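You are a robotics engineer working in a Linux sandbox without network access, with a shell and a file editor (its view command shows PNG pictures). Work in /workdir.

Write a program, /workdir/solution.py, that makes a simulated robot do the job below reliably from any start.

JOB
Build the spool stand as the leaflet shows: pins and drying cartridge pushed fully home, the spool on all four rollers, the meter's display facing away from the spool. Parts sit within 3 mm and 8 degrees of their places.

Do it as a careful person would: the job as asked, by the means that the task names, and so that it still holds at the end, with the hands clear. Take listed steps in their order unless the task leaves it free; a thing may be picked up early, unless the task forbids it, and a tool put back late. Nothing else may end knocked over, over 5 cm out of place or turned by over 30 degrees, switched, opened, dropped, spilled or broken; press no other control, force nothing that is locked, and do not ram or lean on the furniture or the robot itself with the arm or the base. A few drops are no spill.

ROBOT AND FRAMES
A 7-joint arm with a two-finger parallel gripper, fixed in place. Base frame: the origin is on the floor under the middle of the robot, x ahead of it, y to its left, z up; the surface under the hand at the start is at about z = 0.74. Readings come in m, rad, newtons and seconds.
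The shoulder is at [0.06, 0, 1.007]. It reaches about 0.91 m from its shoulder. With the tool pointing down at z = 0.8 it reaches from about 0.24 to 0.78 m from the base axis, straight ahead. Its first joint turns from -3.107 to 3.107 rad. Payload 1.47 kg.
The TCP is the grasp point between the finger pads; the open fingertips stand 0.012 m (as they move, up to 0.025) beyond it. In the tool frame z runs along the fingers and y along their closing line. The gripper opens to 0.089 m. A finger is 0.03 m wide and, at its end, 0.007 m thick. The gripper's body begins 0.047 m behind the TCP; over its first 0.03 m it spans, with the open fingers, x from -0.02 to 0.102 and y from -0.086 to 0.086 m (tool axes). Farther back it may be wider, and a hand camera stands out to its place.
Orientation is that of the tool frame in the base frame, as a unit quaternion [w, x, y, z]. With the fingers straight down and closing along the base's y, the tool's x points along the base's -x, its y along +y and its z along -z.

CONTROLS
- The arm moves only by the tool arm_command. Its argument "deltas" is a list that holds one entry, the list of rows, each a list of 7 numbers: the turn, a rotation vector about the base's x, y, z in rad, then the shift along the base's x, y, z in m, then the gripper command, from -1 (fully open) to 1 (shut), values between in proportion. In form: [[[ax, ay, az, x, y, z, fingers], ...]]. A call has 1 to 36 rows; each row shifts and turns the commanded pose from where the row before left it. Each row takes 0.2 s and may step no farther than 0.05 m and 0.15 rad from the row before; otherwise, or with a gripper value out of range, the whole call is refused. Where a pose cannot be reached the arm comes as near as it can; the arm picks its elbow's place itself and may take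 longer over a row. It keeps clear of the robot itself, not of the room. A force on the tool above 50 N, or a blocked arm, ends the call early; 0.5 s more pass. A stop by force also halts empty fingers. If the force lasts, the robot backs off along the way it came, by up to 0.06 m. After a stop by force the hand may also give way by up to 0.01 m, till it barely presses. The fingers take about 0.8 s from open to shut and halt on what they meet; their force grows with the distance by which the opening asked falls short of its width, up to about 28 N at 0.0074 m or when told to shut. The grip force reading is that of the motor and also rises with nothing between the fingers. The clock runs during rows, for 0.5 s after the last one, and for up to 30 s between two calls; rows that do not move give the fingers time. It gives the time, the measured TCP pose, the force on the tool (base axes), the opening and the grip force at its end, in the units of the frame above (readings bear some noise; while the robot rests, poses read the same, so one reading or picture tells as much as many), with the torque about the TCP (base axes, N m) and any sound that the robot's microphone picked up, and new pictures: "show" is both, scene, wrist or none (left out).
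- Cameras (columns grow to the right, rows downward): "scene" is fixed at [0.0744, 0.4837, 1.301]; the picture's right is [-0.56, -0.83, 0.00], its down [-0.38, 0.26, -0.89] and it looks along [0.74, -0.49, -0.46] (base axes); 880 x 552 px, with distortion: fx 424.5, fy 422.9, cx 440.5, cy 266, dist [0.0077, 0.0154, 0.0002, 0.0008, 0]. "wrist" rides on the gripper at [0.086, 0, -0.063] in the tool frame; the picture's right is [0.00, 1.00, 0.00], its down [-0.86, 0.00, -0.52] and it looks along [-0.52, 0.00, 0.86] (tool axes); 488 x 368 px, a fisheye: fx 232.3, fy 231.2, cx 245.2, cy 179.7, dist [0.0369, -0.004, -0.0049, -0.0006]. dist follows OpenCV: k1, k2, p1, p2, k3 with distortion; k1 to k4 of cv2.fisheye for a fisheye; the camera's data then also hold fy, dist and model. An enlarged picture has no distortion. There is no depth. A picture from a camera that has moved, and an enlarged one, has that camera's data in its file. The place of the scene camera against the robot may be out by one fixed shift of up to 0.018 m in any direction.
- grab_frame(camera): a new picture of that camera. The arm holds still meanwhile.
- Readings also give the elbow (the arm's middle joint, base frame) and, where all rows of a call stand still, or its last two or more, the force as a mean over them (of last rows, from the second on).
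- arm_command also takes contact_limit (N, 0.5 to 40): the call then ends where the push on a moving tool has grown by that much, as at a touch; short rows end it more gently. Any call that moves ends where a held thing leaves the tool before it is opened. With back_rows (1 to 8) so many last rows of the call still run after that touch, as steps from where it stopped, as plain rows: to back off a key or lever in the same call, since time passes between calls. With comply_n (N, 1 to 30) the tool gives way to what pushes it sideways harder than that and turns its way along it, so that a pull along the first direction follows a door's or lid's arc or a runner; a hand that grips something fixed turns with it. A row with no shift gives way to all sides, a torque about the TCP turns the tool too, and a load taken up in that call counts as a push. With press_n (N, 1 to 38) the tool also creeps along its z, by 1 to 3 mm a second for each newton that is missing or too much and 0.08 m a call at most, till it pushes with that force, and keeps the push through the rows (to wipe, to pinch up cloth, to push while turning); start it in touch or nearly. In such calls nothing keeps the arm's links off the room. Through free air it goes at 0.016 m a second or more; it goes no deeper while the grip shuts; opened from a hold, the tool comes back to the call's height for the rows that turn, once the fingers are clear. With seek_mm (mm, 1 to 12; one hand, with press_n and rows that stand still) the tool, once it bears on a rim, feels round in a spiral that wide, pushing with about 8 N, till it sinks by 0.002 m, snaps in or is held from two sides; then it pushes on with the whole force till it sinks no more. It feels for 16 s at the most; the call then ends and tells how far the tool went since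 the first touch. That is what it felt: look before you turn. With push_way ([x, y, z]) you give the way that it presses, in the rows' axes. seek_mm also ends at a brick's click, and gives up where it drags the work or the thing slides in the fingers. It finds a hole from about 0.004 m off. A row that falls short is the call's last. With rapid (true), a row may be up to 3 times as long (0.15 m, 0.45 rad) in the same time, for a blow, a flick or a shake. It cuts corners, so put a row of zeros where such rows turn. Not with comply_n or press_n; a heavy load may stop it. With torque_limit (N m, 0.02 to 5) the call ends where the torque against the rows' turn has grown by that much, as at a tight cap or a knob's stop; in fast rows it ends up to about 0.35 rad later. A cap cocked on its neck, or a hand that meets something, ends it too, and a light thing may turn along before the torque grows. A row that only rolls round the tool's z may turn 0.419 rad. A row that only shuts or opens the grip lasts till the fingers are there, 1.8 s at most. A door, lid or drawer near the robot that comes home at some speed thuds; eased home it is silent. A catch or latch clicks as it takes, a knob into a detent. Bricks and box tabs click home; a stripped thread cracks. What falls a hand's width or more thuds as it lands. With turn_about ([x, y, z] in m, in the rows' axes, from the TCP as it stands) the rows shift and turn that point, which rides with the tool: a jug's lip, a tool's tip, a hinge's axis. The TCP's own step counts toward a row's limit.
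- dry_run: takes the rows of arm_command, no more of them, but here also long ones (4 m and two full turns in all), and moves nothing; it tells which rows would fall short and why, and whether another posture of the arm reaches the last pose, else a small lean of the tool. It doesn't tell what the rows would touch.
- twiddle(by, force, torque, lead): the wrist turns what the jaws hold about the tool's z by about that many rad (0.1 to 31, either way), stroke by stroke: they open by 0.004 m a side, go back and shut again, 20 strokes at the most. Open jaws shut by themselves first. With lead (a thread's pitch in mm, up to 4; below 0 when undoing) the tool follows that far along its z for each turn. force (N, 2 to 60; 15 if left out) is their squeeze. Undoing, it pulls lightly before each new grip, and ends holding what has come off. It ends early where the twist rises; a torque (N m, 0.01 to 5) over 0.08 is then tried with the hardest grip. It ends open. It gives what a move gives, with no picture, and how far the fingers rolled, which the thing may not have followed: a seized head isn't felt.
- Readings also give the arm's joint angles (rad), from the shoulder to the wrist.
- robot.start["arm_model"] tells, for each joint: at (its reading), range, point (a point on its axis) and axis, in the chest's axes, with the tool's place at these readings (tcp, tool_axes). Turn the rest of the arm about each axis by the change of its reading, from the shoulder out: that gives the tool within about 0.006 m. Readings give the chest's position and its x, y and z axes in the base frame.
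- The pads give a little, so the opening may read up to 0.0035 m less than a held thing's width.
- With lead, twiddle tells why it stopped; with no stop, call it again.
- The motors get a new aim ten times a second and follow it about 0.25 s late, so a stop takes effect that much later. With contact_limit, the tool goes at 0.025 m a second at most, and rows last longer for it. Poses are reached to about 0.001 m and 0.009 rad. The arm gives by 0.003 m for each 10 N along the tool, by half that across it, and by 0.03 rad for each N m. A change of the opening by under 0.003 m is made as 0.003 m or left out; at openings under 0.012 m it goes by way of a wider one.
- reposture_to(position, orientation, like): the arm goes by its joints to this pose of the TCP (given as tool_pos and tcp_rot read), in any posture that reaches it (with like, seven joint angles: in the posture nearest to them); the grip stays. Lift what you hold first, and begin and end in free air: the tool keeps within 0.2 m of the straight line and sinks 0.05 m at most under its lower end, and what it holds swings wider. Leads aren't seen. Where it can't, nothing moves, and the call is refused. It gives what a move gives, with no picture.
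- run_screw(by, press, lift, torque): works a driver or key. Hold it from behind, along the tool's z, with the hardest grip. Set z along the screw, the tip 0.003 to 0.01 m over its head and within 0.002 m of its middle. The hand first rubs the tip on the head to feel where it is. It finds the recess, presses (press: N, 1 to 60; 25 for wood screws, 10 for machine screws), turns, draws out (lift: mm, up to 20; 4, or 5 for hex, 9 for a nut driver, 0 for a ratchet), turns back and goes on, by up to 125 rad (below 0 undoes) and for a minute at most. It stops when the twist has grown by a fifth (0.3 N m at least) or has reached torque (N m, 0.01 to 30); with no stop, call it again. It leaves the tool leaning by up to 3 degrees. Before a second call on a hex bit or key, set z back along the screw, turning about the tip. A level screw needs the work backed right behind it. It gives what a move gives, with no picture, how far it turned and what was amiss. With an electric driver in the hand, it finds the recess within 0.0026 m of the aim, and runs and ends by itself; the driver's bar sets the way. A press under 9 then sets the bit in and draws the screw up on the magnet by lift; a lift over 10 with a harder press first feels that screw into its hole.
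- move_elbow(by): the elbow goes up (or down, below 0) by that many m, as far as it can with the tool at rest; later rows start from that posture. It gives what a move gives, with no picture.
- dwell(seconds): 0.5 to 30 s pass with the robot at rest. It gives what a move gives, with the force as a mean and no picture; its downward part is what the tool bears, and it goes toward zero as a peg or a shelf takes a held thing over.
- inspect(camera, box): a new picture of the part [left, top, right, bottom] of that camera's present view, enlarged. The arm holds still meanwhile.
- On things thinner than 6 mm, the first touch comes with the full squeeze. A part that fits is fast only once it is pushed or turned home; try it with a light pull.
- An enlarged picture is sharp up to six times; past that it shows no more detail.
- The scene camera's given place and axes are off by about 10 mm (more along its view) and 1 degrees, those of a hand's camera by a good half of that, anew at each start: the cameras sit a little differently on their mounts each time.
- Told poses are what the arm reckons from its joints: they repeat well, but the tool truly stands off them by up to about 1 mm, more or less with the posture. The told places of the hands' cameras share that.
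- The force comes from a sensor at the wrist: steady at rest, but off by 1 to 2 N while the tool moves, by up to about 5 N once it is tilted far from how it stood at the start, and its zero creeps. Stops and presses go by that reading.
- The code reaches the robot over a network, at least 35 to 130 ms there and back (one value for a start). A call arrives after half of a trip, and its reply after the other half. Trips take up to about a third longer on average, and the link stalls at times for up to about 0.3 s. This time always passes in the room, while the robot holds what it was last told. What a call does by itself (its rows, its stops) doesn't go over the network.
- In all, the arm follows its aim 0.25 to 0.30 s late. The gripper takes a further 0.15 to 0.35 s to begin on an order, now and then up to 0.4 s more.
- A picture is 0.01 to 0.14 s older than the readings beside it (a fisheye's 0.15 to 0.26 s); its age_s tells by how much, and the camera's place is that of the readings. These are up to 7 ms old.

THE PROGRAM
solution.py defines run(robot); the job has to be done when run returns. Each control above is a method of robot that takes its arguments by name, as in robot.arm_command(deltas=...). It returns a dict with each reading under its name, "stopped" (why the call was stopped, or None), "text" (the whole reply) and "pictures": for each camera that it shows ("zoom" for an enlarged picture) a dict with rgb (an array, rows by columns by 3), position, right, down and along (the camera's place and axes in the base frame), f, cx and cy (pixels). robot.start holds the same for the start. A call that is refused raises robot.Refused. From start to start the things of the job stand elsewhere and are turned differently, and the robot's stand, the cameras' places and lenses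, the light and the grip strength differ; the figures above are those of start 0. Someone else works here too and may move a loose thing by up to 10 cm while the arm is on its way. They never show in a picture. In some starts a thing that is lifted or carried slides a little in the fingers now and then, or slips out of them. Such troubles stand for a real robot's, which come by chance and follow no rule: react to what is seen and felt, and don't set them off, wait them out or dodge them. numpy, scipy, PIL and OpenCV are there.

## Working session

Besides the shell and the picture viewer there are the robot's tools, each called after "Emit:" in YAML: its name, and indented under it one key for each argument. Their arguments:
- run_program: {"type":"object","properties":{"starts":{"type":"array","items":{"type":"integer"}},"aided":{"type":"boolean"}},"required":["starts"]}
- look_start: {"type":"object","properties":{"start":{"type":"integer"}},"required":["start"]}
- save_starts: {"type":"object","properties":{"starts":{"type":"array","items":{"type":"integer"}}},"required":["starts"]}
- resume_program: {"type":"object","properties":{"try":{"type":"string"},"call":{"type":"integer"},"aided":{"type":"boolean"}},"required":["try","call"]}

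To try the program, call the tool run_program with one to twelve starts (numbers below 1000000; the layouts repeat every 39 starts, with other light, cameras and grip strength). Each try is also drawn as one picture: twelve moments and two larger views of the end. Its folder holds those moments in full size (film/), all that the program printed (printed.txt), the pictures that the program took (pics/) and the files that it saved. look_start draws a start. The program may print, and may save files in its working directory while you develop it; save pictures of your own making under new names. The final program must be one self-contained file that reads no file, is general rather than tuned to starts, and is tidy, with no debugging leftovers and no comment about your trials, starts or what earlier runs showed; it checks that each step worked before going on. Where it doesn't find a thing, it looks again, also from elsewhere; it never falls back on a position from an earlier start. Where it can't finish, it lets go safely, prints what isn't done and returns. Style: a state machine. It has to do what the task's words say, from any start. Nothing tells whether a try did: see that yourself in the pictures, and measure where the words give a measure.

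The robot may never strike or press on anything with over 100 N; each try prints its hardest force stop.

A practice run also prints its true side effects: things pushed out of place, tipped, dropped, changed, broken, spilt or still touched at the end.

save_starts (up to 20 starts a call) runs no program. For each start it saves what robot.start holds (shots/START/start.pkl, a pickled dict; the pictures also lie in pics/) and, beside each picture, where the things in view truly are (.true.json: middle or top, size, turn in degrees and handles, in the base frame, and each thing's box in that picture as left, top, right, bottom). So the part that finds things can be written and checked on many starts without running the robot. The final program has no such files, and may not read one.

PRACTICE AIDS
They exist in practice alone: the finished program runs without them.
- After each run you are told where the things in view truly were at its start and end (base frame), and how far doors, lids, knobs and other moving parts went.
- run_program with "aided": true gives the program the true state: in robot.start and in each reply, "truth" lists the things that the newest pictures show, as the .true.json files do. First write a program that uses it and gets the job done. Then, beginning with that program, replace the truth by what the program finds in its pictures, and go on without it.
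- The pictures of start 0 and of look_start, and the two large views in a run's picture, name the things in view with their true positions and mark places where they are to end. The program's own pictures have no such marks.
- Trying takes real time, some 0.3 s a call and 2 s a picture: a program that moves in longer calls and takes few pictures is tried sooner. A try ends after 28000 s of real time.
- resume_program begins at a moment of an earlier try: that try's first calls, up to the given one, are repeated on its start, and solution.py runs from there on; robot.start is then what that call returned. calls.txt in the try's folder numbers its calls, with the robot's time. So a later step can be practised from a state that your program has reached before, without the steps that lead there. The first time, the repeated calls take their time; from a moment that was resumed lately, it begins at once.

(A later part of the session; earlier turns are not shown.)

```bash
cd /workdir && cat src/h_job.py
```

```text
# ---------------------------------------------------------------- the job

SQUEEZE = 0.0028


class Job:
    """A state machine: each state is a method that returns the next one."""

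    def __init__(self, robot):
        self.arm = Arm(robot)
        self.eyes = Eyes(self.arm)
        self.world = World(self.arm.chain)
        self.step = self.thing = self.grip = self.target = self.held = self.short = None
        self.tries = Counter()

    def run(self):
        state = self.locate
        while state:
            state = self.perform(state)

    def perform(self, state):
        try:
            return state()
        except self.arm.robot.Refused as refusal:
            print(f"The robot refused a call: {refusal}")
            self.arm.aim = self.arm.tool
            if not self.again("refusal", 3):
                return self.report
            return self.locate if self.world.table is None else self.survey

    def again(self, what, most):
        """Counts an attempt at something within the present step; tells whether it is still allowed."""
        key = (what, self.step and self.step.name)
        self.tries[key] += 1
        return self.tries[key] <= most

    @property
    def kind(self):
        return self.step.kind

    @property
    def way(self):
        """The direction in which the present part goes into its seat."""
        return self.world.goal(self.step)[:3, 0] if self.kind.pushed else -Z

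    # ------------------------------------------------------------ moving and looking

    def travel(self, goal, low=False):
        arm, world = self.arm, self.world
        if goal is None or arm.chain.solve(goal, spare=0.02) is None:
            return False
        roll, trip = arm.joints[6], (arm.aim, goal, arm.opening, self.held is not None and (self.kind.shape, self.held))
        path = low and world.low_route(*trip, roll) or world.route(*trip, roll) or world.detour(*trip)
        if path is None or not arm.move(*path[:-1]):
            return False
        arm.raise_elbow()
        distance, turned = apart(arm.tool, path[-2])
        if distance > 0.0018 or turned > 0.03:
            arm.aim = arm.tool
        return max(distance, turned) < 0.04 and (max(apart(arm.aim, goal)) < MM or arm.move(goal, contact_limit=8))

    def face(self, point, distance, yaws=np.arange(-2.8, 2.9, 0.4), suits=lambda eye: True):
        """Aims the camera at a point, from a side (yaws count from straight out) with a free line of sight."""
        poses = [viewpoint(point, heading(point) + yaw, tilt, distance) for yaw in yaws for tilt in (0, 0.26, 0.52, 0.78)]
        poses = [T for T in poses if suits(eye := apply(T, MOUNT[:3, 3])) and not self.world.hides(point, eye)]
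        return self.travel(self.world.cheapest(poses, self.arm.opening, lambda T: np.zeros(3))[0])

    def overviews(self, middle, turns):
        """Pictures of the table from high up, round about a point."""
        views = []
        radius = norm(middle[:2])
        outward = math.atan((radius - max(0.47, radius - 0.14)) / 0.46)
        for yaw in heading(middle) + np.array(turns):
            point = np.array([radius * math.cos(yaw), radius * math.sin(yaw), TABLE])
            if self.travel(viewpoint(point, yaw, 0.54 + outward, 0.46 / math.cos(outward))):
                views.append(self.eyes.frame())
        return views

    def carried(self, view):
        return [] if self.held is None else [(self.kind.shape, view.tool @ self.held)]

    def sight_base(self, view, reach=0.008):
        """Brings the base's pose up to date from a picture, if it is still about where it was."""
        world = self.world
        fit = best_fit([view], BASE, fan(flat(world.base), 2, 2), spread([4, 4, 0.5], [0.15, 0.15, 1.5]), reach,
                       world.built()[1:] + self.carried(view), keep=2)
        if fit.score > GOOD_FIT:
            world.base = fit.T
        return fit.score > GOOD_FIT

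    def sight_fitted(self, view, step):
        """The pose of a step's part from a picture, if it is in its seat or on the way in; else None."""
        kind, goal = step.kind, self.world.goal(step)
        way = goal[:3, 0] if kind.pushed else -Z
        guesses = [moved(goal, -way * short) for short in np.arange(0, kind.entry, 0.006)]
        slack = [4, kind.play, kind.play] if kind.pushed else [kind.play, kind.play, 3]
        fit = best_fit([view], kind.shape, guesses, doubt(kind, goal, slack, 1.5, goal[:3, :3]), 0.004,
                       self.world.built(step) + self.carried(view), keep=2)
        return kind.like(fit.T, goal) if fit.score > GOOD_FIT else None

    def sight_held(self, view):
        """Brings the held part's pose in the hand up to date from a picture; it may have slid between the pads."""
        kind, T, axes = self.kind, view.tool @ self.held, view.tool[:3, :3]
        others = self.world.built()
        fit = best_fit([view], kind.shape, [T], doubt(kind, T, [0.7, 0.3, 1.2], [0.7, 1, 0.7], axes), 0.002, others)
        loose = doubt(kind, T, [6, 0.5, 6], [1.5, 8, 1.5], axes)
        for half, step, reach in ((4, 2, 0.004), (48, 6, 0.02)):
            if fit.sharp < 0.8:
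                guesses = fan(T, half, step, axes[:, 1], (view.tool - T)[:3, 3])
                slid = best_fit([view], kind.shape, guesses, loose, reach, others, keep=4)
                fit = slid if slid.score > fit.score + 0.08 else fit
        if fit.score > GOOD_FIT:
            self.held = inv(view.tool) @ kind.like(fit.T, T)
        return fit.score > GOOD_FIT

    def sight_seat(self, view):
        """Brings up to date what the present part is fitted to: the base, or for the cartridge the spool."""
        if self.kind is not CARTRIDGE:
            return self.sight_base(view)
        T = self.sight_fitted(view, STEPS[-2])
        if T is not None:
            self.world.seated["spool"] = inv(self.world.base) @ T
        return T is not None

    def seat_view(self, margin):
        part = self.arm.tool @ self.held if self.held is not None else self.world.goal(self.step)
        ends = part[:3, 3], self.world.goal(self.step)[:3, 3]
        return self.eyes.zoom(np.mean(ends, axis=0), self.kind.shape.radius + margin + norm(ends[1] - ends[0]) / 2)

    def holding(self):
        return abs(self.arm.opening - self.grip.width) < 0.003 and self.arm.reading["grip_force"] > 4

    def tool_short_of_seat(self, distance):
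        goal = self.kind.like(self.world.goal(self.step), self.arm.aim @ self.held)
        return moved(goal @ inv(self.held), -self.way * distance)

    def way_left(self):
        """How far the held part still is from its seat, along its way in."""
        return (self.world.goal(self.step)[:3, 3] - apply(self.arm.tool, self.held[:3, 3])) @ self.way

    # ------------------------------------------------------------ states: finding things

    def locate(self):
        """Rises into the working posture and looks for the base."""
        arm, world = self.arm, self.world
        views = [View(p, table_gain(p["rgb"], self.eyes.gain)) for p in arm.robot.start["pictures"].values()]
        patches = [(area, *point) for view in views for point, area in blobs(view, [BLUE], 15) if area > 3000]
        middle = np.array(max(patches)[1:]) if patches else arm.tool[:3, 3]
        middle = np.r_[unit(middle[:2]) * np.clip(norm(middle[:2]), 0.45, 0.7), TABLE]
        high = viewpoint(np.r_[unit(middle[:2]) * 0.47, TABLE], heading(middle), 0.54, 0.46)
        arm.reposture(high, arm.chain.solve(high))
        for yaw in (0, -0.6, 0.6, -1.2, 1.2):
            world.base = find_base(self.overviews(middle, [yaw]), [])
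            if world.base is not None:
                return self.calibrate
        return self.give_up

    def calibrate(self):
        """Views the base from several sides to learn how the camera sits on the hand."""
        middle = self.world.base[:3, 3] + Z * 0.02
        views = [self.eyes.zoom(middle, 0.14) for yaw in (-2, -0.7, 0.7, 2) if self.face(middle, 0.3, [yaw])]
        base = self.eyes.calibrate(views, self.world.base)
        if base is None:
            return self.locate if self.again("calibrate", 3) else self.give_up
        self.world.base = base
        return self.survey

    def survey(self):
        """Looks over the whole table: finds the base again, and every part that is still to be fitted."""
        world = self.world
        if not self.again("survey", 6):
            return self.give_up
        wide = self.tries["survey", self.step and self.step.name] > 2
        views = self.overviews(world.base[:3, 3], (0.9, 0.45, 0, -0.45, -0.9) if wide else (0.5, 0, -0.5))
        base = find_base(views, self.carried(views[0])) if views else None
        if base is None or (plan := chart(views)).sum() < 1000:
            return self.survey
        world.table, world.bare_spots = map_table(plan)
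        world.leaflet = world.leaflet if (leaflet := find_leaflet(plan)) is None else leaflet
        if apart(base, world.base)[0] > 0.006 or apart(base, world.base)[1] > 0.04:
            world.base, middle = base, base[:3, 3] + Z * 0.02
            if self.face(middle, 0.33):
                self.sight_base(self.eyes.zoom(middle, 0.14), 0.02)
        for kind in KINDS:
            self.take_stock(kind, views)
        return self.choose if self.held is None else self.carry

    def take_stock(self, kind, views):
        """Forgets the parts of a kind that are gone from their places, and looks closely at new ones."""
        world = self.world
        screens = [] if world.leaflet is None else [(LEAFLET, world.leaflet)]
        spots = [(point, view) for view in views for point, area in blobs(view, kind.tones, kind.stored.height)
                 if kind.areas[0] < area < kind.areas[1] and world.over_table(point, -0.02)
                 and view.shows(point[None], screens + self.carried(view))[0]]
        near = 0.01 + 0.6 * kind.shape.radius
        world.loose = [thing for thing in world.loose if thing.kind is not kind
                       or any(norm((point - thing.T[:3, 3])[:2]) < near for point, _ in spots)]
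        wanted = sum(step.kind is kind and step.name not in world.seated for step in STEPS)
        wanted -= self.held is not None and self.kind is kind
        tried = []
        for point, view in sorted(spots, key=lambda spot: (-sum(norm(p - spot[0]) < near for p, _ in spots),
                                                           norm(spot[0] - spot[1].eye))):
            parts = world.built()[1:] + [(thing.kind.shape, thing.T) for thing in world.loose]
            if sum(thing.kind is kind for thing in world.loose) >= wanted or len(tried) > wanted + 3:
                break
            if all(norm(point - p) > near for p in tried) and view.shows(point[None], parts)[0]:
                tried.append(point)
                self.examine(kind, point)

    def examine(self, kind, point):
        """Looks closely for a part near a point, from a second side too unless it is in its holder, and notes it."""
        world, views, thing = self.world, [], None

        def suits(eye):
            if thing and kind is METER:
                return facing(eye, thing.T) > 0.48
            return all(angle(eye - point, view.eye - point) > 0.5 for view in views)

        while len(views) < 2 and not (thing and thing.stored) and self.face(point, 0.22 + kind.shape.radius, suits=suits):
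            views.append(self.eyes.zoom(point, 0.025 + 1.3 * kind.shape.radius))
            thing = identify(views, kind, point, world.floors(point), world.built() + self.carried(views[-1]))
        if thing and all(apart(thing.T, T)[0] > 0.008 for shape, T in world.solids() if shape is kind.shape):
            if kind is not METER or settle_display(views, thing):
                world.loose.append(thing)

    # ------------------------------------------------------------ states: taking a part

    def choose(self):
        """Takes up the leaflet's next step, and picks the part and the grip for it."""
        world = self.world
        self.step = next((step for step in STEPS if step.name not in world.seated), None)
        if self.step is None:
            return self.review if self.again("review", 2) else self.park
        if not world.seated and self.again("draw", 1):
            return self.draw_base
        goal = world.goal(self.step)
        things = [thing for thing in world.loose if thing.kind is self.kind]
        entered = [thing for thing in things if world.partly_in(self.step, thing.T)]
        if entered and self.kind.pushed:
            world.loose.remove(entered[0])
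            return self.check
        plans = [(*world.grasping(thing, goal), thing) for thing in things]
        if not plans or min(plan[2] for plan in plans) == math.inf:
            world.loose = [thing for thing in world.loose if thing not in things]
            return self.survey
        self.grip, self.target, _, self.thing = min(plans, key=lambda plan: plan[2] + apart(plan[3].T, goal)[0])
        return self.reach

    def draw_base(self):
        """If that eases the work, takes the empty base by a pair of forks and slides it a little."""
        arm, world = self.arm, self.world
        opening, shift = BASE_GRIPS[0].opening, world.drawing()
        if shift is None:
            return self.choose
        T = world.cheapest([world.base @ grip.T for grip in BASE_GRIPS], opening)[0]
        arm.set_opening(opening)
        if T is not None and self.travel(backed(T, STAND_OFF)):
            if arm.move(T, step=0.015, contact_limit=4):
                arm.set_opening(BASE_GRIPS[0].width - SQUEEZE)
                arm.shift(shift, step=0.005, contact_limit=15)
                arm.set_opening(opening)
            arm.move(backed(arm.aim, STAND_OFF), step=0.015)
        return self.survey

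    def reach(self):
        """Goes to just short of the part and looks at it again."""
        arm, thing = self.arm, self.thing
        arm.set_opening(self.grip.opening)
        if not self.again("reach", 10):
            return self.give_up
        if self.travel(backed(self.target, STAND_OFF)):
            view = self.eyes.zoom(thing.T[:3, 3], 0.012 + 1.2 * thing.kind.shape.radius)
            fit = refit([view], thing, self.world.built(), 0.012)
            if fit.score > GOOD_FIT:
                T = thing.kind.like(fit.T, thing.T)
                distance, turned = apart(T, thing.T)
                self.target, thing.T = T @ inv(thing.T) @ self.target, T
                return self.grasp if distance < 0.005 and turned < 0.08 else self.choose
        self.world.loose.remove(thing)
        return self.survey

    def grasp(self):
        """Closes on the part and lifts it out."""
        arm, thing = self.arm, self.thing
        self.world.loose.remove(thing)
        arm.move(backed(self.target, STAND_OFF - 0.005), self.target, step=0.015, contact_limit=4)
        if apart(arm.tool, self.target)[0] < 0.003:
            arm.set_opening(self.grip.width - SQUEEZE)
            if self.holding():
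                self.held = inv(self.target) @ thing.T
                self.world.empty_holders += thing.holder()
                return self.carry
            arm.set_opening(self.grip.opening)
        arm.move(backed(arm.aim, STAND_OFF), step=0.015)
        return self.survey

    def lost(self):
        """The part has left the fingers: looks for it."""
        print(f"The {self.kind.name} slipped out of the fingers.")
        self.held = None
        self.arm.set_opening(self.grip.opening)
        self.arm.shift(Z * 0.03)
        return self.survey

    # ------------------------------------------------------------ states: fitting a part

    def carry(self):
        """Brings the part over its seat and looks at both."""
        kind, world = self.kind, self.world
        if not self.holding():
            return self.lost
        if not self.again("carry", 8):
            return self.give_up
        home = world.placing(kind, world.goal(self.step), self.held, self.grip.opening)[0]
        if home is None:
            return self.set_down
        arrived = self.travel(moved(home, -self.way * (kind.entry + HOVER)), low=True)
        if not self.holding():
            return self.lost
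        if not arrived:
            return self.survey
        view = self.seat_view(0.05)
        if not self.sight_held(view):
            return self.set_down if self.holding() else self.lost
        return self.align if self.sight_seat(view) else self.survey

    def align(self):
        """Holds the part just before its seat and measures both once more."""
        self.arm.move(self.tool_short_of_seat(self.kind.entry + 0.005), step=0.015, contact_limit=5)
        if not self.holding():
            return self.lost
        view = self.seat_view(0.02)
        if self.sight_held(view) and self.sight_seat(view):
            return self.slide_in if self.kind.pushed else self.lower_in
        self.arm.shift(-self.way * HOVER)
        return self.carry

    def lower_in(self):
        """Lowers the part into its seat; where it stops on the rim, feels round for the opening."""
        arm, kind = self.arm, self.kind
        arm.move(self.tool_short_of_seat(kind.entry + 0.002), step=0.002)
        for _ in range(2):
            if self.way_left() > 0.0015:
                arm.move(self.tool_short_of_seat(-0.002), step=0.0015, contact_limit=4)
        if self.way_left() > kind.entry - 0.003 and self.holding():
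            arm.seek(-Z, 6, 3)
        for force in (4, 12):
            if 0.0015 < self.way_left() < kind.entry - 0.003:
                arm.shift(-Z * (self.way_left() + 0.002 + force * 0.0003), step=0.002, contact_limit=force)
        if not self.holding():
            return self.lost
        view = self.seat_view(0.02)
        self.sight_seat(view)
        self.sight_held(view)
        if self.way_left() < 0.0025:
            return self.release
        arm.shift(Z * (kind.entry + HOVER - self.way_left()), step=0.01)
        return self.carry

    def slide_in(self):
        """Pushes the part in from the side in stages, watching that what takes it is not pushed away.

        The first push is aimed a hair away from the base's middle, the way the base would yield.
        """
        arm, kind = self.arm, self.kind
        aside = self.world.base[:3, 1] * 0.008 * self.step.seat[1, 3]
        arm.move(moved(self.tool_short_of_seat(kind.entry + 0.002), aside))
        left = kind.entry
        for share in (0.22, 0.38, 0.3, 0.3):
            stage = max(left - share * kind.entry, -0.0005)
            arm.move(moved(self.tool_short_of_seat(stage), aside), step=0.004, contact_limit=6)
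            if not self.holding():
                return self.lost
            view = self.seat_view(0.02)
            self.sight_seat(view)
            self.sight_held(view)
            left, aside = self.way_left(), 0
            if left < 0.001 or left > stage + 0.003:
                break
        if left < kind.entry / 2:
            return self.release
        arm.shift(-self.way * (kind.entry - left + HOVER), step=0.005)
        return self.carry

    def release(self):
        arm = self.arm
        arm.set_opening(self.grip.opening)
        self.held = None
        arm.move(backed(arm.aim, 0.015), backed(arm.aim, STAND_OFF), step=0.015)
        return self.check

    def check(self):
        """Looks, from more sides if need be, whether the part sits where it belongs."""
        world, kind, step = self.world, self.kind, self.step
        T = None
        for yaws in (None, (0, -1, 1), (-2, 2)):
            if T is None and (yaws is None or self.face(world.goal(step)[:3, 3], 0.2 + kind.shape.radius, yaws)):
                world.seated[step.name] = inv(world.base) @ world.goal(step)
                view = self.seat_view(0.02)
                if self.sight_seat(view):
                    T = self.sight_fitted(view, step)
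                del world.seated[step.name]
        if T is None or not self.again("check", 8):
            return self.survey
        goal = world.goal(step)
        distance, turned = apart(T, goal)
        self.short = max(0.0, (goal - T)[:3, 3] @ self.way)
        if kind.pushed and world.partly_in(step, T):
            if self.again("first press", 1) or (self.short > 0.001 and self.again("press", 2)):
                return self.press_home
        if distance < 0.0025 and turned < 0.1:
            world.seated[step.name] = inv(world.base) @ T
            print(f"Fitted: {step.name}, {distance / MM:.1f} mm and {math.degrees(turned):.1f} degrees off.")
        else:
            world.loose.append(Thing(kind, T))
        return self.choose

    def press_home(self):
        """Squeezes the part and what takes it between the fingers, so that nothing else is pushed along."""
        arm, way, width, short = self.arm, self.way, self.kind.squeezes[0].width, self.short
        T, _, opening = self.world.squeezing(self.step, short)
        arm.set_opening(opening)
        if T is not None and self.travel(backed(T, STAND_OFF)):
            if arm.move(T, step=0.005, contact_limit=4):
                for left in np.arange(short - 0.002, 0, -0.003):
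                    arm.move(moved(T, way * (short - left) / 2))
                    arm.set_opening(width + left + 0.002)
                arm.move(moved(T, way * short / 2))
                arm.set_opening(0)
                arm.set_opening(arm.opening + 0.007)
            arm.move(backed(arm.aim, STAND_OFF), step=0.015)
        return self.check

    def set_down(self):
        """Lays the part on the table in a way that lets it be taken better."""
        world, goal = self.world, self.world.goal(self.step)
        best, least = None, 2 * REGRASP
        for thing, T in itertools.islice(world.layings(self.kind, self.held, self.grip.opening), 40):
            if least >= REGRASP and (cost := world.grasping(thing, goal)[2]) < least:
                best, least = T, cost
        return self.survey if best is not None and self.again("set down", 4) and self.lay(best) else self.give_up

    def lay(self, T):
        """Lowers the held part at a tool pose until it touches, and lets go."""
        arm = self.arm
        if not self.travel(moved(T, Z * HOVER), low=True) and self.holding():
            return False
        if self.holding():
            arm.shift(-Z * 2 * HOVER, step=0.002, contact_limit=3)
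        self.release()
        return True

    # ------------------------------------------------------------ states: ending

    def review(self):
        """Looks at the finished stand from several sides, and takes up again any step that no view confirms."""
        world, doubted = self.world, list(STEPS)
        middle = apply(world.base, [0, 0, 0.06])
        for yaw in (0, -1, 1, -2, 2, -2.6, 2.6):
            if doubted and self.face(middle, 0.3, [yaw]) and self.sight_base(view := self.eyes.zoom(middle, 0.15)):
                poses = [(step, self.sight_fitted(view, step)) for step in doubted]
                doubted = [step for step, T in poses if T is None or apart(T, world.goal(step))[0] > 0.003]
        for step in doubted:
            del world.seated[step.name]
        return self.choose if doubted else self.park

    def give_up(self):
        """Lays down what the hand still holds."""
        if self.held is not None:
            ways = itertools.islice(self.world.layings(self.kind, self.held, self.grip.opening), 4)
            if not any(self.lay(T) for _, T in ways):
                self.lay(moved(self.arm.aim, -Z * 0.02))
        return self.park

    def park(self):
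        """Takes the hand up and away."""
        self.arm.shift(Z * np.clip(1.0 - self.arm.aim[2, 3], 0, 0.15))
        return self.report

    def report(self):
        missing = [step.name for step in STEPS if step.name not in self.world.seated]
        print("Not done: " + ", ".join(missing) + "." if missing else "The spool stand is built.")


def run(robot):
    Job(robot).run()
```

```bash
cd /workdir && cat src/f_world.py
```

```text
# ---------------------------------------------------------------- the work place and ways through it

FAR = 0.02
STAND_OFF = 0.05
HOVER = 0.012
REGRASP = 20


class Thing:
    """A loose part: it lies in one of its usual ways (settled), perhaps in its holder, or anyhow."""

    def __init__(self, kind, T, settled=False, stored=False):
        self.kind, self.T, self.settled, self.stored = kind, T, settled, stored

    def holder(self):
        return [(self.kind.holder, level(self.T[:3, 3], heading(self.T[:3, 0])))] if self.stored else []


def backed(T, distance):
    """A tool pose drawn back along the fingers."""
    return moved(T, -distance * T[:3, 2])


def lean_cost(T):
    lean = angle(T[:3, 2], -Z)
    return (lean / 0.55) ** 2 if lean < 1.2 else math.inf


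def gap_between(shape, T, solids):
    """The least distance, up to FAR, from a shape to the table and to some solids."""
    least = min(FAR, apply(T, shape.hull)[:, 2].min() - TABLE)
    for other, place in solids:
        there = inv(place) @ T
        if least > 0 and norm(apply(there, shape.middle) - other.middle) < shape.radius + other.radius + FAR:
            for a, b, b_in_a in ((other, shape, there), (shape, other, inv(there))):
                points = apply(b_in_a, b.sparse)
                points = points[((points > a.hull.min(0) - FAR) & (points < a.hull.max(0) + FAR)).all(1)]
                least = a.gaps(points, FAR).min(initial=least) if len(points) else least
    return least


def standing_cost(kind, grip):
    """The cost of setting a part upright on the bare table with a grip."""
    T = pose(kind.rests[0].rotation, Z * (TABLE + kind.rests[0].height * MM)) @ grip.T
    return lean_cost(T) if min(gap_between(shape, T, []) for shape in hand_shapes(40)) > MM else math.inf


class Relief:
    """A height map of the table and some solids, all grown by a margin."""
    CELL = 0.003
    STEPS = np.arange(-1.2, 1.2, CELL) + CELL / 2

    def __init__(self, solids, margin):
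        self.heights = np.full((len(self.STEPS),) * 2, TABLE + margin)
        for shape, T in solids:
            for corners, planes in zip(shape.corners, shape.planes):
                corners, (a, b, c, d) = apply(T, corners), (planes @ inv(T)).T
                xs, ys = map(slice, self.cells(corners.min(0) - margin), self.cells(corners.max(0) + margin) + 1)
                c = np.where(abs(c) < 1e-6, 1e-6, c)
                z = (margin - d - self.STEPS[xs, None, None] * a - self.STEPS[ys, None] * b) / c
                top, bottom = z[..., c > 0].min(-1), z[..., c < 0].max(-1)
                self.heights[xs, ys] = np.maximum(self.heights[xs, ys], np.where(top > bottom, top, 0))

    def cells(self, points):
        return np.clip(np.round((points[..., :2] - self.STEPS[0]) / self.CELL), 0, len(self.STEPS) - 1).astype(int)

    def under(self, points):
        cells = self.cells(points)
        return self.heights[cells[..., 0], cells[..., 1]]


class World:
    """Where things are believed to be, and where the hand can go among them."""

    def __init__(self, chain):
        self.chain = chain
        self.base = self.leaflet = self.table = None
        self.loose, self.empty_holders, self.bare_spots = [], [], []
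        self.seated = {}

    def built(self, without=None):
        """The base and the parts on it, as shapes with their poses."""
        parts = [(step.kind.shape, self.base @ self.seated[step.name]) for step in STEPS
                 if step.name in self.seated and step is not without]
        return [] if self.base is None else [(BASE, self.base)] + parts

    def solids(self):
        leaflet = [] if self.leaflet is None else [(LEAFLET, self.leaflet)]
        holders = [holder for thing in self.loose for holder in thing.holder()] + self.empty_holders
        return leaflet + self.built() + holders + [(thing.kind.shape, thing.T) for thing in self.loose]

    def partly_in(self, step, T):
        """Whether a part at T has entered the seat of a step."""
        goal = self.goal(step)
        way, offset = goal[:3, 0] if step.kind.pushed else -Z, (goal - T)[:3, 3]
        return norm(np.cross(offset, way)) < 0.003 and offset @ way < step.kind.entry - 0.003

    def floors(self, point):
        """The heights of what a part near a point may be lying on."""
        on_base = bool((abs(apply(inv(self.base), point)[:2]) < [0.07, 0.11]).all())
        on_holder = any(norm((T[:3, 3] - point)[:2]) < 0.09 for _, T in self.empty_holders)
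        return TABLE + np.array([0] + [PLATE_Z] * on_base + [HOLDER_PLATE] * on_holder) * MM

    def over_table(self, point, margin=0.0):
        return cv2.pointPolygonTest(self.table, (float(point[0]), float(point[1])), True) > margin

    def goal(self, step):
        """Where a step's part belongs; the cartridge goes by where the spool really sits."""
        if step.kind is CARTRIDGE and "spool" in self.seated:
            return self.base @ self.seated["spool"] @ inv(STEPS[-2].seat) @ step.seat
        return self.base @ step.seat

    def hides(self, point, eye):
        """Whether something tall stands in or near a line of sight."""
        return any(shape.crosses(apply(inv(T), [point]), apply(inv(T), eye), 0.3, 0.015)[0]
                   for shape, T in self.solids() if shape in (LEAFLET, SPOOL.shape, GUIDE.shape))

    def gaps(self, T, opening, solids):
        hand = hand_shapes(round(opening / MM))
        return gap_between(hand.fingers, T, solids), gap_between(hand.bulk, T, solids)

    def clearance(self, T, opening, load):
        """The least gap that the hand leaves at a pose, with a load (a shape and its pose in the hand) if given."""
        solids = self.solids()
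        return min(*self.gaps(T, opening, solids), gap_between(load[0], T @ load[1], solids) if load else FAR)

    def strain(self, T, opening, back):
        """The cost of working at a tool pose that is come to from a little way back; infinite if it can't be."""
        if apply(T, hand_shapes(round(opening / MM)).fingers.hull)[:, 2].min() < TABLE + 0.5 * MM:
            return math.inf
        postures = [self.chain.solve(near, spare=0.05) for near in (moved(T, back + Z * 0.03), moved(T, back), T)]
        if any(joints is None for joints in postures):
            return math.inf
        solids = self.solids()
        fingers, bulk = np.min([self.gaps(moved(T, back * t), opening, solids) for t in (0, 0.5, 1)], axis=0)
        if fingers < 0.3 * MM or bulk < 1.5 * MM:
            return math.inf
        twisted, stretched = (postures[-1][6] / 3) ** 4, max(0, 1.0 - postures[-1][3])
        tight = fingers < 0.8 * MM or bulk < 3 * MM or not all(self.chain.has_spare(j, 0.17) for j in postures)
        blind = self.hides(apply(T, Z * 0.025), apply(T, MOUNT[:3, 3]))
        return 0.3 * twisted + 0.5 * stretched + 0.6 * (1 - bulk / FAR) ** 2 + 0.6 * blind + 4 * tight

    def cheapest(self, poses, opening, back=lambda T: -STAND_OFF * T[:3, 2], limit=math.inf):
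        """Of some tool poses, the best one to work at and its cost; no pose if all cost more than the limit."""
        best = None
        for T in sorted(poses, key=lean_cost):
            if lean_cost(T) >= limit:
                break
            cost = lean_cost(T) + self.strain(T, opening, back(T))
            if cost < limit:
                best, limit = T, cost
        return best, (math.inf if best is None else limit)

    def placing(self, kind, goal, held, opening, limit=math.inf):
        """The best tool pose that brings a part, held so in the hand, to a goal."""
        way = goal[:3, 0] if kind.pushed else -Z
        return self.cheapest([goal @ twin @ inv(held) for twin in kind.twins], opening,
                             lambda T: -way * (kind.entry + HOVER), limit)

    def grasping(self, thing, goal):
        """The best grip that takes a part, its tool pose, and the cost.

        The cost counts a REGRASP if the grip can't go on to the goal, and two if it can't even set the part upright.
        """
        kind, best, limit = thing.kind, (None, None), math.inf
        upright = kind.like(thing.T, level((0, 0, 0), heading(thing.T[:3, 0])))
        for grip in kind.grips:
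            poses = [upright @ twin @ grip.T for twin in kind.twins]
            T, cost = self.cheapest(poses, grip.opening, limit=limit - grip.cost)
            if T is not None:
                cost += grip.cost
                placing = self.placing(kind, goal, inv(grip.T), grip.opening, limit - cost)[1]
                cost += min(placing, REGRASP + min(standing_cost(kind, grip), REGRASP))
                if cost < limit:
                    best, limit = (grip, T), cost
        return *best, limit

    def squeezing(self, step, short):
        """The best tool pose to squeeze home a part that is so short of its seat, the cost, and the opening to come with."""
        goal, squeezes = self.goal(step), step.kind.squeezes
        opening = min(WIDEST, squeezes[0].width + short + 0.007)
        return *self.cheapest([moved(goal @ grip.T, -goal[:3, 0] * short / 2) for grip in squeezes], opening), opening

    def hardship(self, shift):
        """The mean cost of all the work on the base, if it were shifted so, give or take a little."""
        trial, total = copy.copy(self), 0.0
        for error in (X, Y, -X, -Y):
            trial.base, trial.seated, trial.loose = moved(self.base, shift + 0.007 * error), {}, self.loose
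            for step in STEPS:
                kind, least = step.kind, REGRASP
                trial.loose = [thing for thing in trial.loose if thing.kind is not kind]
                for grip in kind.grips[:12]:
                    cost = trial.placing(kind, trial.goal(step), inv(grip.T), grip.opening, least - grip.cost)[1]
                    least = min(least, cost + grip.cost)
                total += least + (min(trial.squeezing(step, 0.002)[1], 5) if kind.pushed else 0)
                trial.seated[step.name] = step.seat
        return total / 4

    def drawing(self):
        """A short, free slide for the empty base, if it stands barely within reach or too close to something."""
        best, least = None, self.hardship(np.zeros(3)) - 1.5
        relief = Relief([(shape, T) for shape, T in self.solids() if shape is not BASE], 0.01)
        for length, yaw in itertools.product((0.03, 0.045, 0.015), (0, -0.7, 0.7, -1.4, 1.4)):
            shift = turn(Z * yaw) @ unit(self.base[:3, 3] * [-1, -1, 0]) * length
            if least > 3.5 and relief.under(apply(self.base, BASE.sparse) + shift).max() < TABLE + 0.011:
                if (cost := self.hardship(shift)) < least:
                    best, least = shift, cost
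        return best

    def layings(self, kind, held, opening):
        """Ways to lay a held part on bare table: the part as it would lie, and the tool's pose."""
        handy = unit(self.base[:3, 3] * [1, 1, 0]) * 0.45
        spots = [spot for spot in self.bare_spots if norm(spot[:2]) > 0.33
                 and all(norm((spot - thing.T[:3, 3])[:2]) > 0.05 + thing.kind.shape.radius for thing in self.loose)]
        for spot in sorted(spots, key=lambda spot: norm((spot - handy)[:2]))[:24:4]:
            for rest in kind.rests:
                for yaw in np.radians(np.arange(0, 360, 45)):
                    goals = [level(spot + Z * rest.height * MM, yaw) @ pose(rest.rotation) @ level((0, 0, 0), flip)
                             for flip in ((0, math.pi) if kind is METER else (0,))]
                    T = self.cheapest([goal @ twin @ inv(held) for goal in goals for twin in kind.twins], opening)[0]
                    if T is not None and gap_between(kind.shape, moved(T @ held, Z * FAR), self.solids()) > 0.01:
                        yield Thing(kind, T @ held, True), T

    def turning(self, start, goal, roll):
        """The tool's turn to a goal, from the last joint's angle roll: about the upright, and in its own axes."""
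        joints = self.chain.solve(goal, spare=0)
        spin = wrap(self.chain.bearing(goal[:3, 3]) - self.chain.bearing(start[:3, 3])) - (joints[6] - roll)
        D = goal[:3, :3] @ start[:3, :3].T
        spin += wrap(math.atan2(D[1, 0] - D[0, 1], D[0, 0] + D[1, 1]) - spin)
        return spin, turn_of(start[:3, :3].T @ turn(-Z * spin) @ goal[:3, :3])

    def route(self, start, goal, opening, load, roll):
        """Poses that lead up, across and down to a goal, as low as is clear."""
        spin, rest = self.turning(start, goal, roll)

        def clear(T, margin, laden):
            return self.clearance(T, opening, laden and load) > margin

        def over(T, height):
            places = [np.r_[T[:2, 3] - pull * unit(T[:2, 3]), height] for pull in (0, 0.03, 0.06, 0.1, 0.15)]
            return next((place for place in places if norm(place - T[:3, 3]) < 0.01
                         or self.chain.solve(pose(T[:3, :3], place), spare=0.05) is not None), places[2])

        lowest = max(start[2, 3], goal[2, 3])
        for height in np.arange(lowest, max(lowest, 1.12) + 0.01, 0.025):
            a, b = over(start, height), over(goal, height)
            count = 1 + int(max(norm(b - a) / 0.035, (abs(spin) + norm(rest)) / 0.135))
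            across = []
            for t in np.linspace(0, 1, count + 1):
                place = a + t * (b - a)
                place[:2] *= max(1.0, min(0.32, norm(a[:2]), norm(b[:2])) / norm(place[:2]))
                across.append(pose(turn(Z * spin * t) @ start[:3, :3] @ turn(rest * t), place))
            if (all(clear(T, 0.015, True) for T in across)
                    and all(clear(T, 0, norm((T - start)[:2, 3]) > MM) for T in between(start, across[0], 0.02))
                    and all(clear(T, 0, True) for T in between(across[-1], goal, 0.02))):
                return across + [goal]
        return None

    def detour(self, start, goal, opening, load):
        """Poses that lead to a goal by any free way, found by growing branches from both ends to random poses."""
        lifted = between(start, moved(start, Z * 0.03), 0.015)
        margin = np.clip(min(self.clearance(T, opening, load) for T in (lifted[-1], goal)) - MM, 2 * MM, 0.01)
        trees, random = ([lifted], [[goal]]), np.random.default_rng(0)

        def free(T):
            return self.chain.solve(T, spare=0.05) is not None and self.clearance(T, opening, load) > margin

        def grow(tree, target):
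            path = min(tree, key=lambda path: np.dot(apart(path[-1], target), [1, 0.1]))
            tree.append(path + list(itertools.takewhile(free, between(path[-1], target, 0.015))))
            return tree[-1][-1]

        for n in range(200):
            place = (start + random.random() * (goal - start))[:3, 3] + random.normal([0, 0, 0.08], 0.07)
            lean = turn(unit(np.cross(place, Z)) * random.uniform(0, 0.6))
            end = grow(trees[n % 2], pose(lean @ hand_down(random.uniform(-math.pi, math.pi)), place))
            if max(apart(grow(trees[1 - n % 2], end), end)) < MM:
                return trees[0][-1] + trees[1][-1][::-1]
        return None

    def low_route(self, start, goal, opening, load, roll):
        """Poses that carry a load just over the table, round or over what is in the way, so that it can't fall far."""
        relief, (spin, rest) = Relief(self.solids(), 0.008), self.turning(start, goal, roll)
        hand, way, turned = hand_shapes(round(opening / MM)), (goal - start)[:3, 3], abs(spin) + norm(rest)
        shares = np.linspace(0, 1, 8 + int(max(norm(way) / 0.005, turned / 0.05)))
        rotations = np.array([turn(Z * spin * t) @ start[:3, :3] @ turn(rest * t) for t in shares])
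        points = np.vstack([hand.fingers.sparse, hand.bulk.sparse, apply(load[1], load[0].sparse)])
        points = points @ rotations.transpose(0, 2, 1)
        ways = []
        for bow, skew in [(0, 1), *itertools.product(norm(way) * np.linspace(-0.6, 0.6, 10), (0.6, 1, 1.7))]:
            places = start[:3, 3] + np.outer(shares, way)
            places += np.outer(bow * np.sin(math.pi * shares ** skew), unit(np.cross(Z, way)))
            least = (relief.under(points + places[:, None]) - points[..., 2]).max(1) + 0.003
            least[[0, -1]] = np.maximum(least[[0, -1]], places[[0, -1], 2])
            run = np.r_[0, np.cumsum(np.maximum(norm(np.diff(places[:, :2], axis=0), axis=1), 0.05 * turned * shares[1]))]
            places[:, 2] = (least - 1.5 * abs(run[:, None] - run)).max(1)
            rows = np.maximum(norm(np.diff(places, axis=0), axis=1) / 0.018, turned * shares[1] / 0.13)
            risk = (places[:, 2] + points[..., 2].min(1) - TABLE) * [1 if self.over_table(p, 0.1) else 3 for p in places]
            ways.append((rows @ risk[1:], places, np.r_[0, np.cumsum(rows)]))
        for _, places, rows in sorted(ways, key=lambda way: way[0]):
            picks = np.interp(np.linspace(0, rows[-1], 2 + int(rows[-1])), rows, shares)
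            path = [pose(turn(Z * spin * t) @ start[:3, :3] @ turn(rest * t), [np.interp(t, shares, c) for c in places.T])
                    for t in picks]
            if all(self.chain.solve(T, spare=0.03) is not None for T in path):
                return between(start, path[0], 0.008) + path + [goal]
        return None
```

```bash
cd /workdir && cat src/e_parts.py src/d_arm.py
```

```text
# ---------------------------------------------------------------- the parts and the leaflet's steps

Grip = namedtuple("Grip", "T width opening cost")
Rest = namedtuple("Rest", "rotation height period")
Holder = namedtuple("Holder", "height xs ys top plate")
Step = namedtuple("Step", "name kind seat")
UPRIGHT, ON_END, ON_FACE = np.eye(3), turn(Y * math.pi / 2), turn(X * math.pi / 2)
HOLDER_PLATE = 4.5
LEANS = (0, 15, 30, 45)
BOTH_WAYS = (0, -15, 15, -30, 30, -45, 45)


def grips(point, forward, width, leans, beyond, room=99, cost=0.0):
    """Ways to hold a part at a point, in its own axes (mm, degrees).

    The fingers come down leaning towards forward, end beyond the point, and stay within room of it on that side.
    """
    found = []
    for lean in np.radians(leans):
        s, c = math.sin(lean), math.cos(lean)
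        approach, across = forward * s - Z * c, forward * c + Z * s
        depth = min(beyond, (room - 3 * c) / s) if s > 0 else beyond
        back = max(0, 16 - (room - depth * s) / abs(c))
        place = (np.array(point) + approach * depth - across * back) * MM - approach * tip_depth(width * MM)
        found += [Grip(pose(np.c_[x, np.cross(approach, x), approach], place), width * MM, (width + 12) * MM, cost)
                  for x in (across, -across)]
    return found


def rescues(point, forward, width, beyond):
    """Ways to take a part out of a tight spot: with the middle or either edge of the fingers."""
    edges = [grip for way in (forward, -forward) for grip in grips(point, way, width, (0, 10, 25, 40), beyond, 4.5, 3)]
    return grips(point, forward, width, [0], beyond, cost=2.5) + edges


class Kind:
    """What is known of a sort of part. Round parts lie along their x axis; lengths are given in mm.

    areas bound its patch in a picture, entry is its way from first touch to home, play its slack in the seat,
    rests are the ways it can lie, and squeezes are the grips that press it home against what takes it.
    """

    def __init__(self, name, shape, tones, areas, entry, play, rests, grips, holder=None, squeezes=(),
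                 is_round=False, reversible=False):
        self.name, self.shape, self.tones, self.areas = name, shape, tones, areas
        self.entry, self.play, self.rests, self.squeezes = entry * MM, play, rests, squeezes
        narrow = [grip._replace(opening=grip.width + 4.5 * MM, cost=grip.cost + 2) for grip in grips]
        self.grips = sorted(grips + narrow, key=lambda grip: grip.cost)
        self.is_round, self.pushed = is_round, bool(squeezes)
        rolls = np.radians(np.arange(0, 360, 10)) if is_round else [0]
        self.twins = [level((0, 0, 0), yaw) @ pose(turn(X * roll))
                      for yaw in ([0, math.pi] if reversible else [0]) for roll in rolls]
        self.holder = holder and Shape([(PLAIN, box(holder.xs, holder.ys, (-holder.height, holder.top))),
                                        (PLAIN, box(*holder.plate, (-holder.height, HOLDER_PLATE - holder.height)))], step=2)
        self.stored = Rest(UPRIGHT, holder.height, 180 if reversible else 360) if holder else rests[0]

    def like(self, T, other):
        """Of the poses that look the same as T, the one nearest to the other."""
        T = min((T @ twin for twin in self.twins), key=lambda twin: -np.trace(twin[:3, :3].T @ other[:3, :3]))
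        return pose(swing(other[:3, 0], T[:3, 0]) @ other[:3, :3], T[:3, 3]) if self.is_round else T


ROLLER = Kind("roller", roller_shape(), [ORANGE], (90, 1100), entry=24.5, play=0.6, is_round=True, reversible=True,
              rests=[Rest(UPRIGHT, 15, 180), Rest(ON_END, 6, 1)],
              holder=Holder(23.6, (-9.5, 9.5), (-10.5, 10.5), -9, [(-30, 30), (-27, 27)]),
              grips=grips((0, 0, 0), X, 30, LEANS[:2], 12) + grips((0, 0, 0), X, 30, LEANS, 8, cost=0.4)
              + grips((0, 0, 0), X, 30, (30, 45, 60), 8, 4.8, 1)
              + rescues((0, 0, 0), X, 30, 4) + rescues((0, 0, 8), Y, 12, 6))
PIN = Kind("pin", pin_shape(), [YELLOW], (60, 500), entry=25, play=0.25, is_round=True,
           rests=[Rest(UPRIGHT, 8, 360), Rest(turn(Y * 0.168), 6.8, 360), Rest(ON_END.T, 19, 1)],
           holder=Holder(23.5, (-16, 14), (-4.5, 4.5), -4, [(-41, 99), (-28, 28)]),
           grips=grips((-12.5, 0, 0), X, 16, [0], 10, 4.5) + grips((-12.5, 0, 0), X, 16, LEANS, 6, 4.5, 0.3)
           + rescues((-12.5, 0, 0), X, 16, 3.5) 
           + [grip._replace(T=pose(turn(Y * tilt)) @ grip.T) for grip in rescues((0, 0, 0), Y, 38, 3.5) for tilt in (0, -0.168)],
           squeezes=grips((-0.5, 0, 4), Y, 37, [0], 0))
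GUIDE = Kind("guide", guide_shape(), [GREEN], (120, 2000), entry=12, play=0.4, reversible=True,
             rests=[Rest(UPRIGHT, 37, 180), Rest(ON_FACE, 6, 360), Rest(turn(Y * 1.539), 10.2, 360)],
             holder=Holder(41.5, (-12.3, 12.3), (-9.3, 9.3), -28.5, [(-30, 30), (-26, 26)]),
             grips=grips((0, 0, 26), X, 12, LEANS, 14) + grips((0, 0, 18), X, 12, (45, 60, 90), 8, 8, 1)
             + grips((0, 0, 2), Y, 18, (45, 60, 85), 4.5, 4.8, 1))
METER = Kind("meter", meter_shape(), [BLACK], (200, 1700), entry=8, play=0.4,
             rests=[Rest(UPRIGHT, 16, 180), Rest(ON_FACE, 7, 360), Rest(ON_END, 16, 360),
                    Rest(ON_FACE @ ON_FACE, 16, 180)],
             grips=grips((0, 0, 6), X, 14, BOTH_WAYS[:3], 8) + grips((0, 0, 8), X, 14, BOTH_WAYS[3:], 3, cost=0.3)
             + grips((0, 0, 2), X, 14, (-60, 60, -90, 90, -135, 135, -150, 150), 2, cost=1)
             + grips((0, 0, 6), Y, 32, BOTH_WAYS[:5], 7, cost=0.5)
             + [grip for side in (-Y, Y) for grip in grips((0, 0, 13), side, 32, (38, 45, 60, 85), 5, 5.8, 1)])
SPOOL = Kind("spool", spool_shape(), [RED, BLACK], (3500, 26000), entry=8, play=1.5, is_round=True, reversible=True,
             rests=[Rest(UPRIGHT, 70, 180), Rest(ON_END, 21.8, 1)],
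             holder=Holder(87.5, (-40, 40), (-50, 50), -57, [(-40, 40), (-50, 50)]),
             grips=grips((0, 0, 48), Y, 44, [0], 18))
CARTRIDGE = Kind("cartridge", cartridge_shape(), [WHITE], (700, 5000), entry=40, play=1, is_round=True,
                 rests=[Rest(turn(Y * 0.108), 27.7, 360), Rest(ON_END, 29.5, 1)],
                 holder=Holder(36, (-11, 32), (-27, 27), -20, [(-23, 32), (-27, 27)]),
                 grips=grips((-21.5, 0, 0), X, 24, LEANS + (60,), 12, 6.5) + grips((-25, 0, 0), X, 24, (0, 7), 4.5, 4.5, 1),
                 squeezes=grips((9.8, 0, 23), Y, 47, [0], 0))
KINDS = [SPOOL, CARTRIDGE, ROLLER, PIN, GUIDE, METER]

BASE_GRIPS = [grip for y in FORK_ROWS for grip in grips((0, y, AXLE_Z), Y, 2 * FORK_OUTSIDE, BOTH_WAYS[:5], 10)]


def seat(x, y, z, yaw=0.0):
    return level(np.array([x, y, z]) * MM, yaw)


FORKS = [(side, y) for y in FORK_ROWS for side in (-1, 1)]
HUB_Y = sum(FORK_ROWS) / 2
HUB_Z = AXLE_Z - 1 + math.sqrt(82.5 ** 2 - (FORK_ROWS[1] - HUB_Y) ** 2)
STEPS = [*(Step(f"roller {n + 1}", ROLLER, seat(side * FORK_X, y, AXLE_Z - 1.3)) for n, (side, y) in enumerate(FORKS)),
         *(Step(f"pin {n + 1}", PIN, seat(side * (FORK_OUTSIDE - 6), y, AXLE_Z, math.pi * (side > 0)))
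           for n, (side, y) in enumerate(FORKS)),
         Step("guide", GUIDE, seat(*GUIDE_SOCKET, PLATE_Z + 37)),
         Step("meter", METER, seat(*METER_SOCKET, PLATE_Z + 16)),
         Step("spool", SPOOL, seat(0, HUB_Y, HUB_Z)),
         Step("cartridge", CARTRIDGE, seat(11.4, HUB_Y, HUB_Z - 0.6, math.pi))]


# ---------------------------------------------------------------- the arm

WIDEST = 0.0888


class Chain:
    """The arm's joints, used with the elbow up."""

    def __init__(self, start):
        model = start["arm_model"]
        chest = pose(np.array(start["chest axes"]).T, start["chest position"])
        self.zero, self.limits = np.array(model["at"]), np.array(model["range"])
        self.points = apply(chest, model["point"])
        self.axes = np.array([unit(chest[:3, :3] @ axis) for axis in model["axis"]])
        self.tool = chest @ pose(turn(turn_of(np.array(model["tool_axes"]).T)), model["tcp"])
        self.shoulder = self.points[1]

    def forward(self, joints):
        """The tool's pose, a point on each joint's axis, and those axes."""
        T, points, axes = np.eye(4), np.zeros((7, 3)), np.zeros((7, 3))
        for k, (point, axis, by) in enumerate(zip(self.points, self.axes, joints - self.zero)):
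            points[k], axes[k] = apply(T, point), T[:3, :3] @ axis
            R = turn(axis * by)
            T = T @ pose(R, point - R @ point)
        return T @ self.tool, points, axes

    def bearing(self, point):
        return heading(point - self.shoulder)

    def within_reach(self, T):
        return norm(T[:3, 3] - 0.247 * T[:3, 2] - self.shoulder) < 0.725 and norm(T[:2, 3]) > 0.25

    def has_spare(self, joints, spare):
        """Whether all joints have some travel (rad) left, and the arm is short of being stretched out."""
        travel = np.minimum(joints - self.limits[:, 0], self.limits[:, 1] - joints).min()
        return travel > spare and norm(self.forward(joints)[1][4] - self.shoulder) < 0.647 - 0.06 * spare

    def solve(self, T, spare=0.15):
        """Joint angles that reach a tool pose with some travel to spare, or None."""
        if not self.within_reach(T):
            return None
        joints = np.array([self.bearing(T[:3, 3] - 0.15 * T[:3, 2]), 0.1, 0, 2.1, 0, 1.0, 0])
        here = self.forward(joints)[0]
        x = swing(T[:3, 2], here[:3, 2]) @ T[:3, 0]
        joints[6] = math.atan2(x @ here[:3, 1], x @ here[:3, 0])
        free = [0, 1, 3, 4, 5, 6]
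        for _ in range(25):
            here, points, axes = self.forward(joints)
            miss = change(here, T) * [1, 1, 1, 0.3, 0.3, 0.3]
            if norm(miss) < 1e-3:
                joints[6] = wrap(joints[6])
                return joints if self.has_spare(joints, spare) else None
            rates = np.c_[np.cross(axes, here[:3, 3] - points), 0.3 * axes][free]
            step = np.linalg.solve(rates @ rates.T + 1e-4 * np.eye(6), rates @ miss)
            joints[free] += step / max(1.0, abs(step).max() / 0.5)
        return None


class Arm:
    """Moves the tool through poses and keeps track of the pose that it was last sent to."""

    def __init__(self, robot):
        self.robot = robot
        self.chain = Chain(robot.start)
        self.reading = robot.start
        self.aim = self.tool
        self.fingers = -1.0

    @property
    def tool(self):
        w, x, y, z = self.reading["tcp_rot"]
        return pose(Rotation.from_quat([x, y, z, w]).as_matrix(), self.reading["tool_pos"])

    @property
    def joints(self):
        return np.array(self.reading["joint angles"])

    @property
    def opening(self):
        return self.reading["opening"]

    @property
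    def force(self):
        return np.array(self.reading["force"])

    def send(self, poses, **options):
        """Runs a row to each of the poses; tells whether all of them ran."""
        for first in range(0, len(poses), 36):
            path, rows = [self.aim], []
            for T in poses[first:first + 36]:
                step = np.round(change(path[-1], T), 4)
                path.append(nudged(path[-1], step))
                rows.append([*step[3:].tolist(), *step[:3].tolist(), self.fingers])
            self.reading = self.robot.arm_command(deltas=[rows], **options)
            if self.reading["stopped"]:
                self.aim = self.nearest(path)
                return False
            self.aim = path[-1]
        return True

    def nearest(self, path):
        tool = self.tool
        poses = path[:1] + [T for a, b in zip(path, path[1:]) for T in between(a, b, apart(a, b)[0] / 10 + 1e-5, 0.01)]
        return min(poses, key=lambda T: norm(change(T, tool) * [1, 1, 1, 0.1, 0.1, 0.1]))

    def move(self, *goals, step=0.04, **options):
        poses = [T for a, b in zip((self.aim, *goals), goals) for T in between(a, b, step)]
        return self.send(poses + poses[-1:], **options)

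    def seek(self, way, force, width):
        """Presses along a direction and feels round for the opening."""
        self.send([self.aim] * 3, press_n=force, seek_mm=width, push_way=way.tolist())
        self.aim = self.tool

    def shift(self, way, **options):
        return self.move(moved(self.aim, way), **options)

    def set_opening(self, width):
        self.fingers = float(np.clip(1 - 2 * width / WIDEST, -1, 1))
        self.send([self.aim])

    def reposture(self, T, joints):
        x, y, z, w = Rotation.from_matrix(T[:3, :3]).as_quat().tolist()
        self.reading = self.robot.reposture_to(position=T[:3, 3].tolist(), orientation=[w, x, y, z],
                                               like=joints.tolist())
        self.aim = self.tool

    def raise_elbow(self):
        """Brings the elbow back up if it has swung to one side."""
        shoulder, wrist = self.chain.shoulder, self.chain.forward(self.joints)[1][4]
        if abs((self.reading["elbow"] - shoulder) @ unit(np.cross(wrist - shoulder, Z))) > 0.07:
            self.reading = self.robot.move_elbow(by=0.3)
            self.aim = self.tool
```

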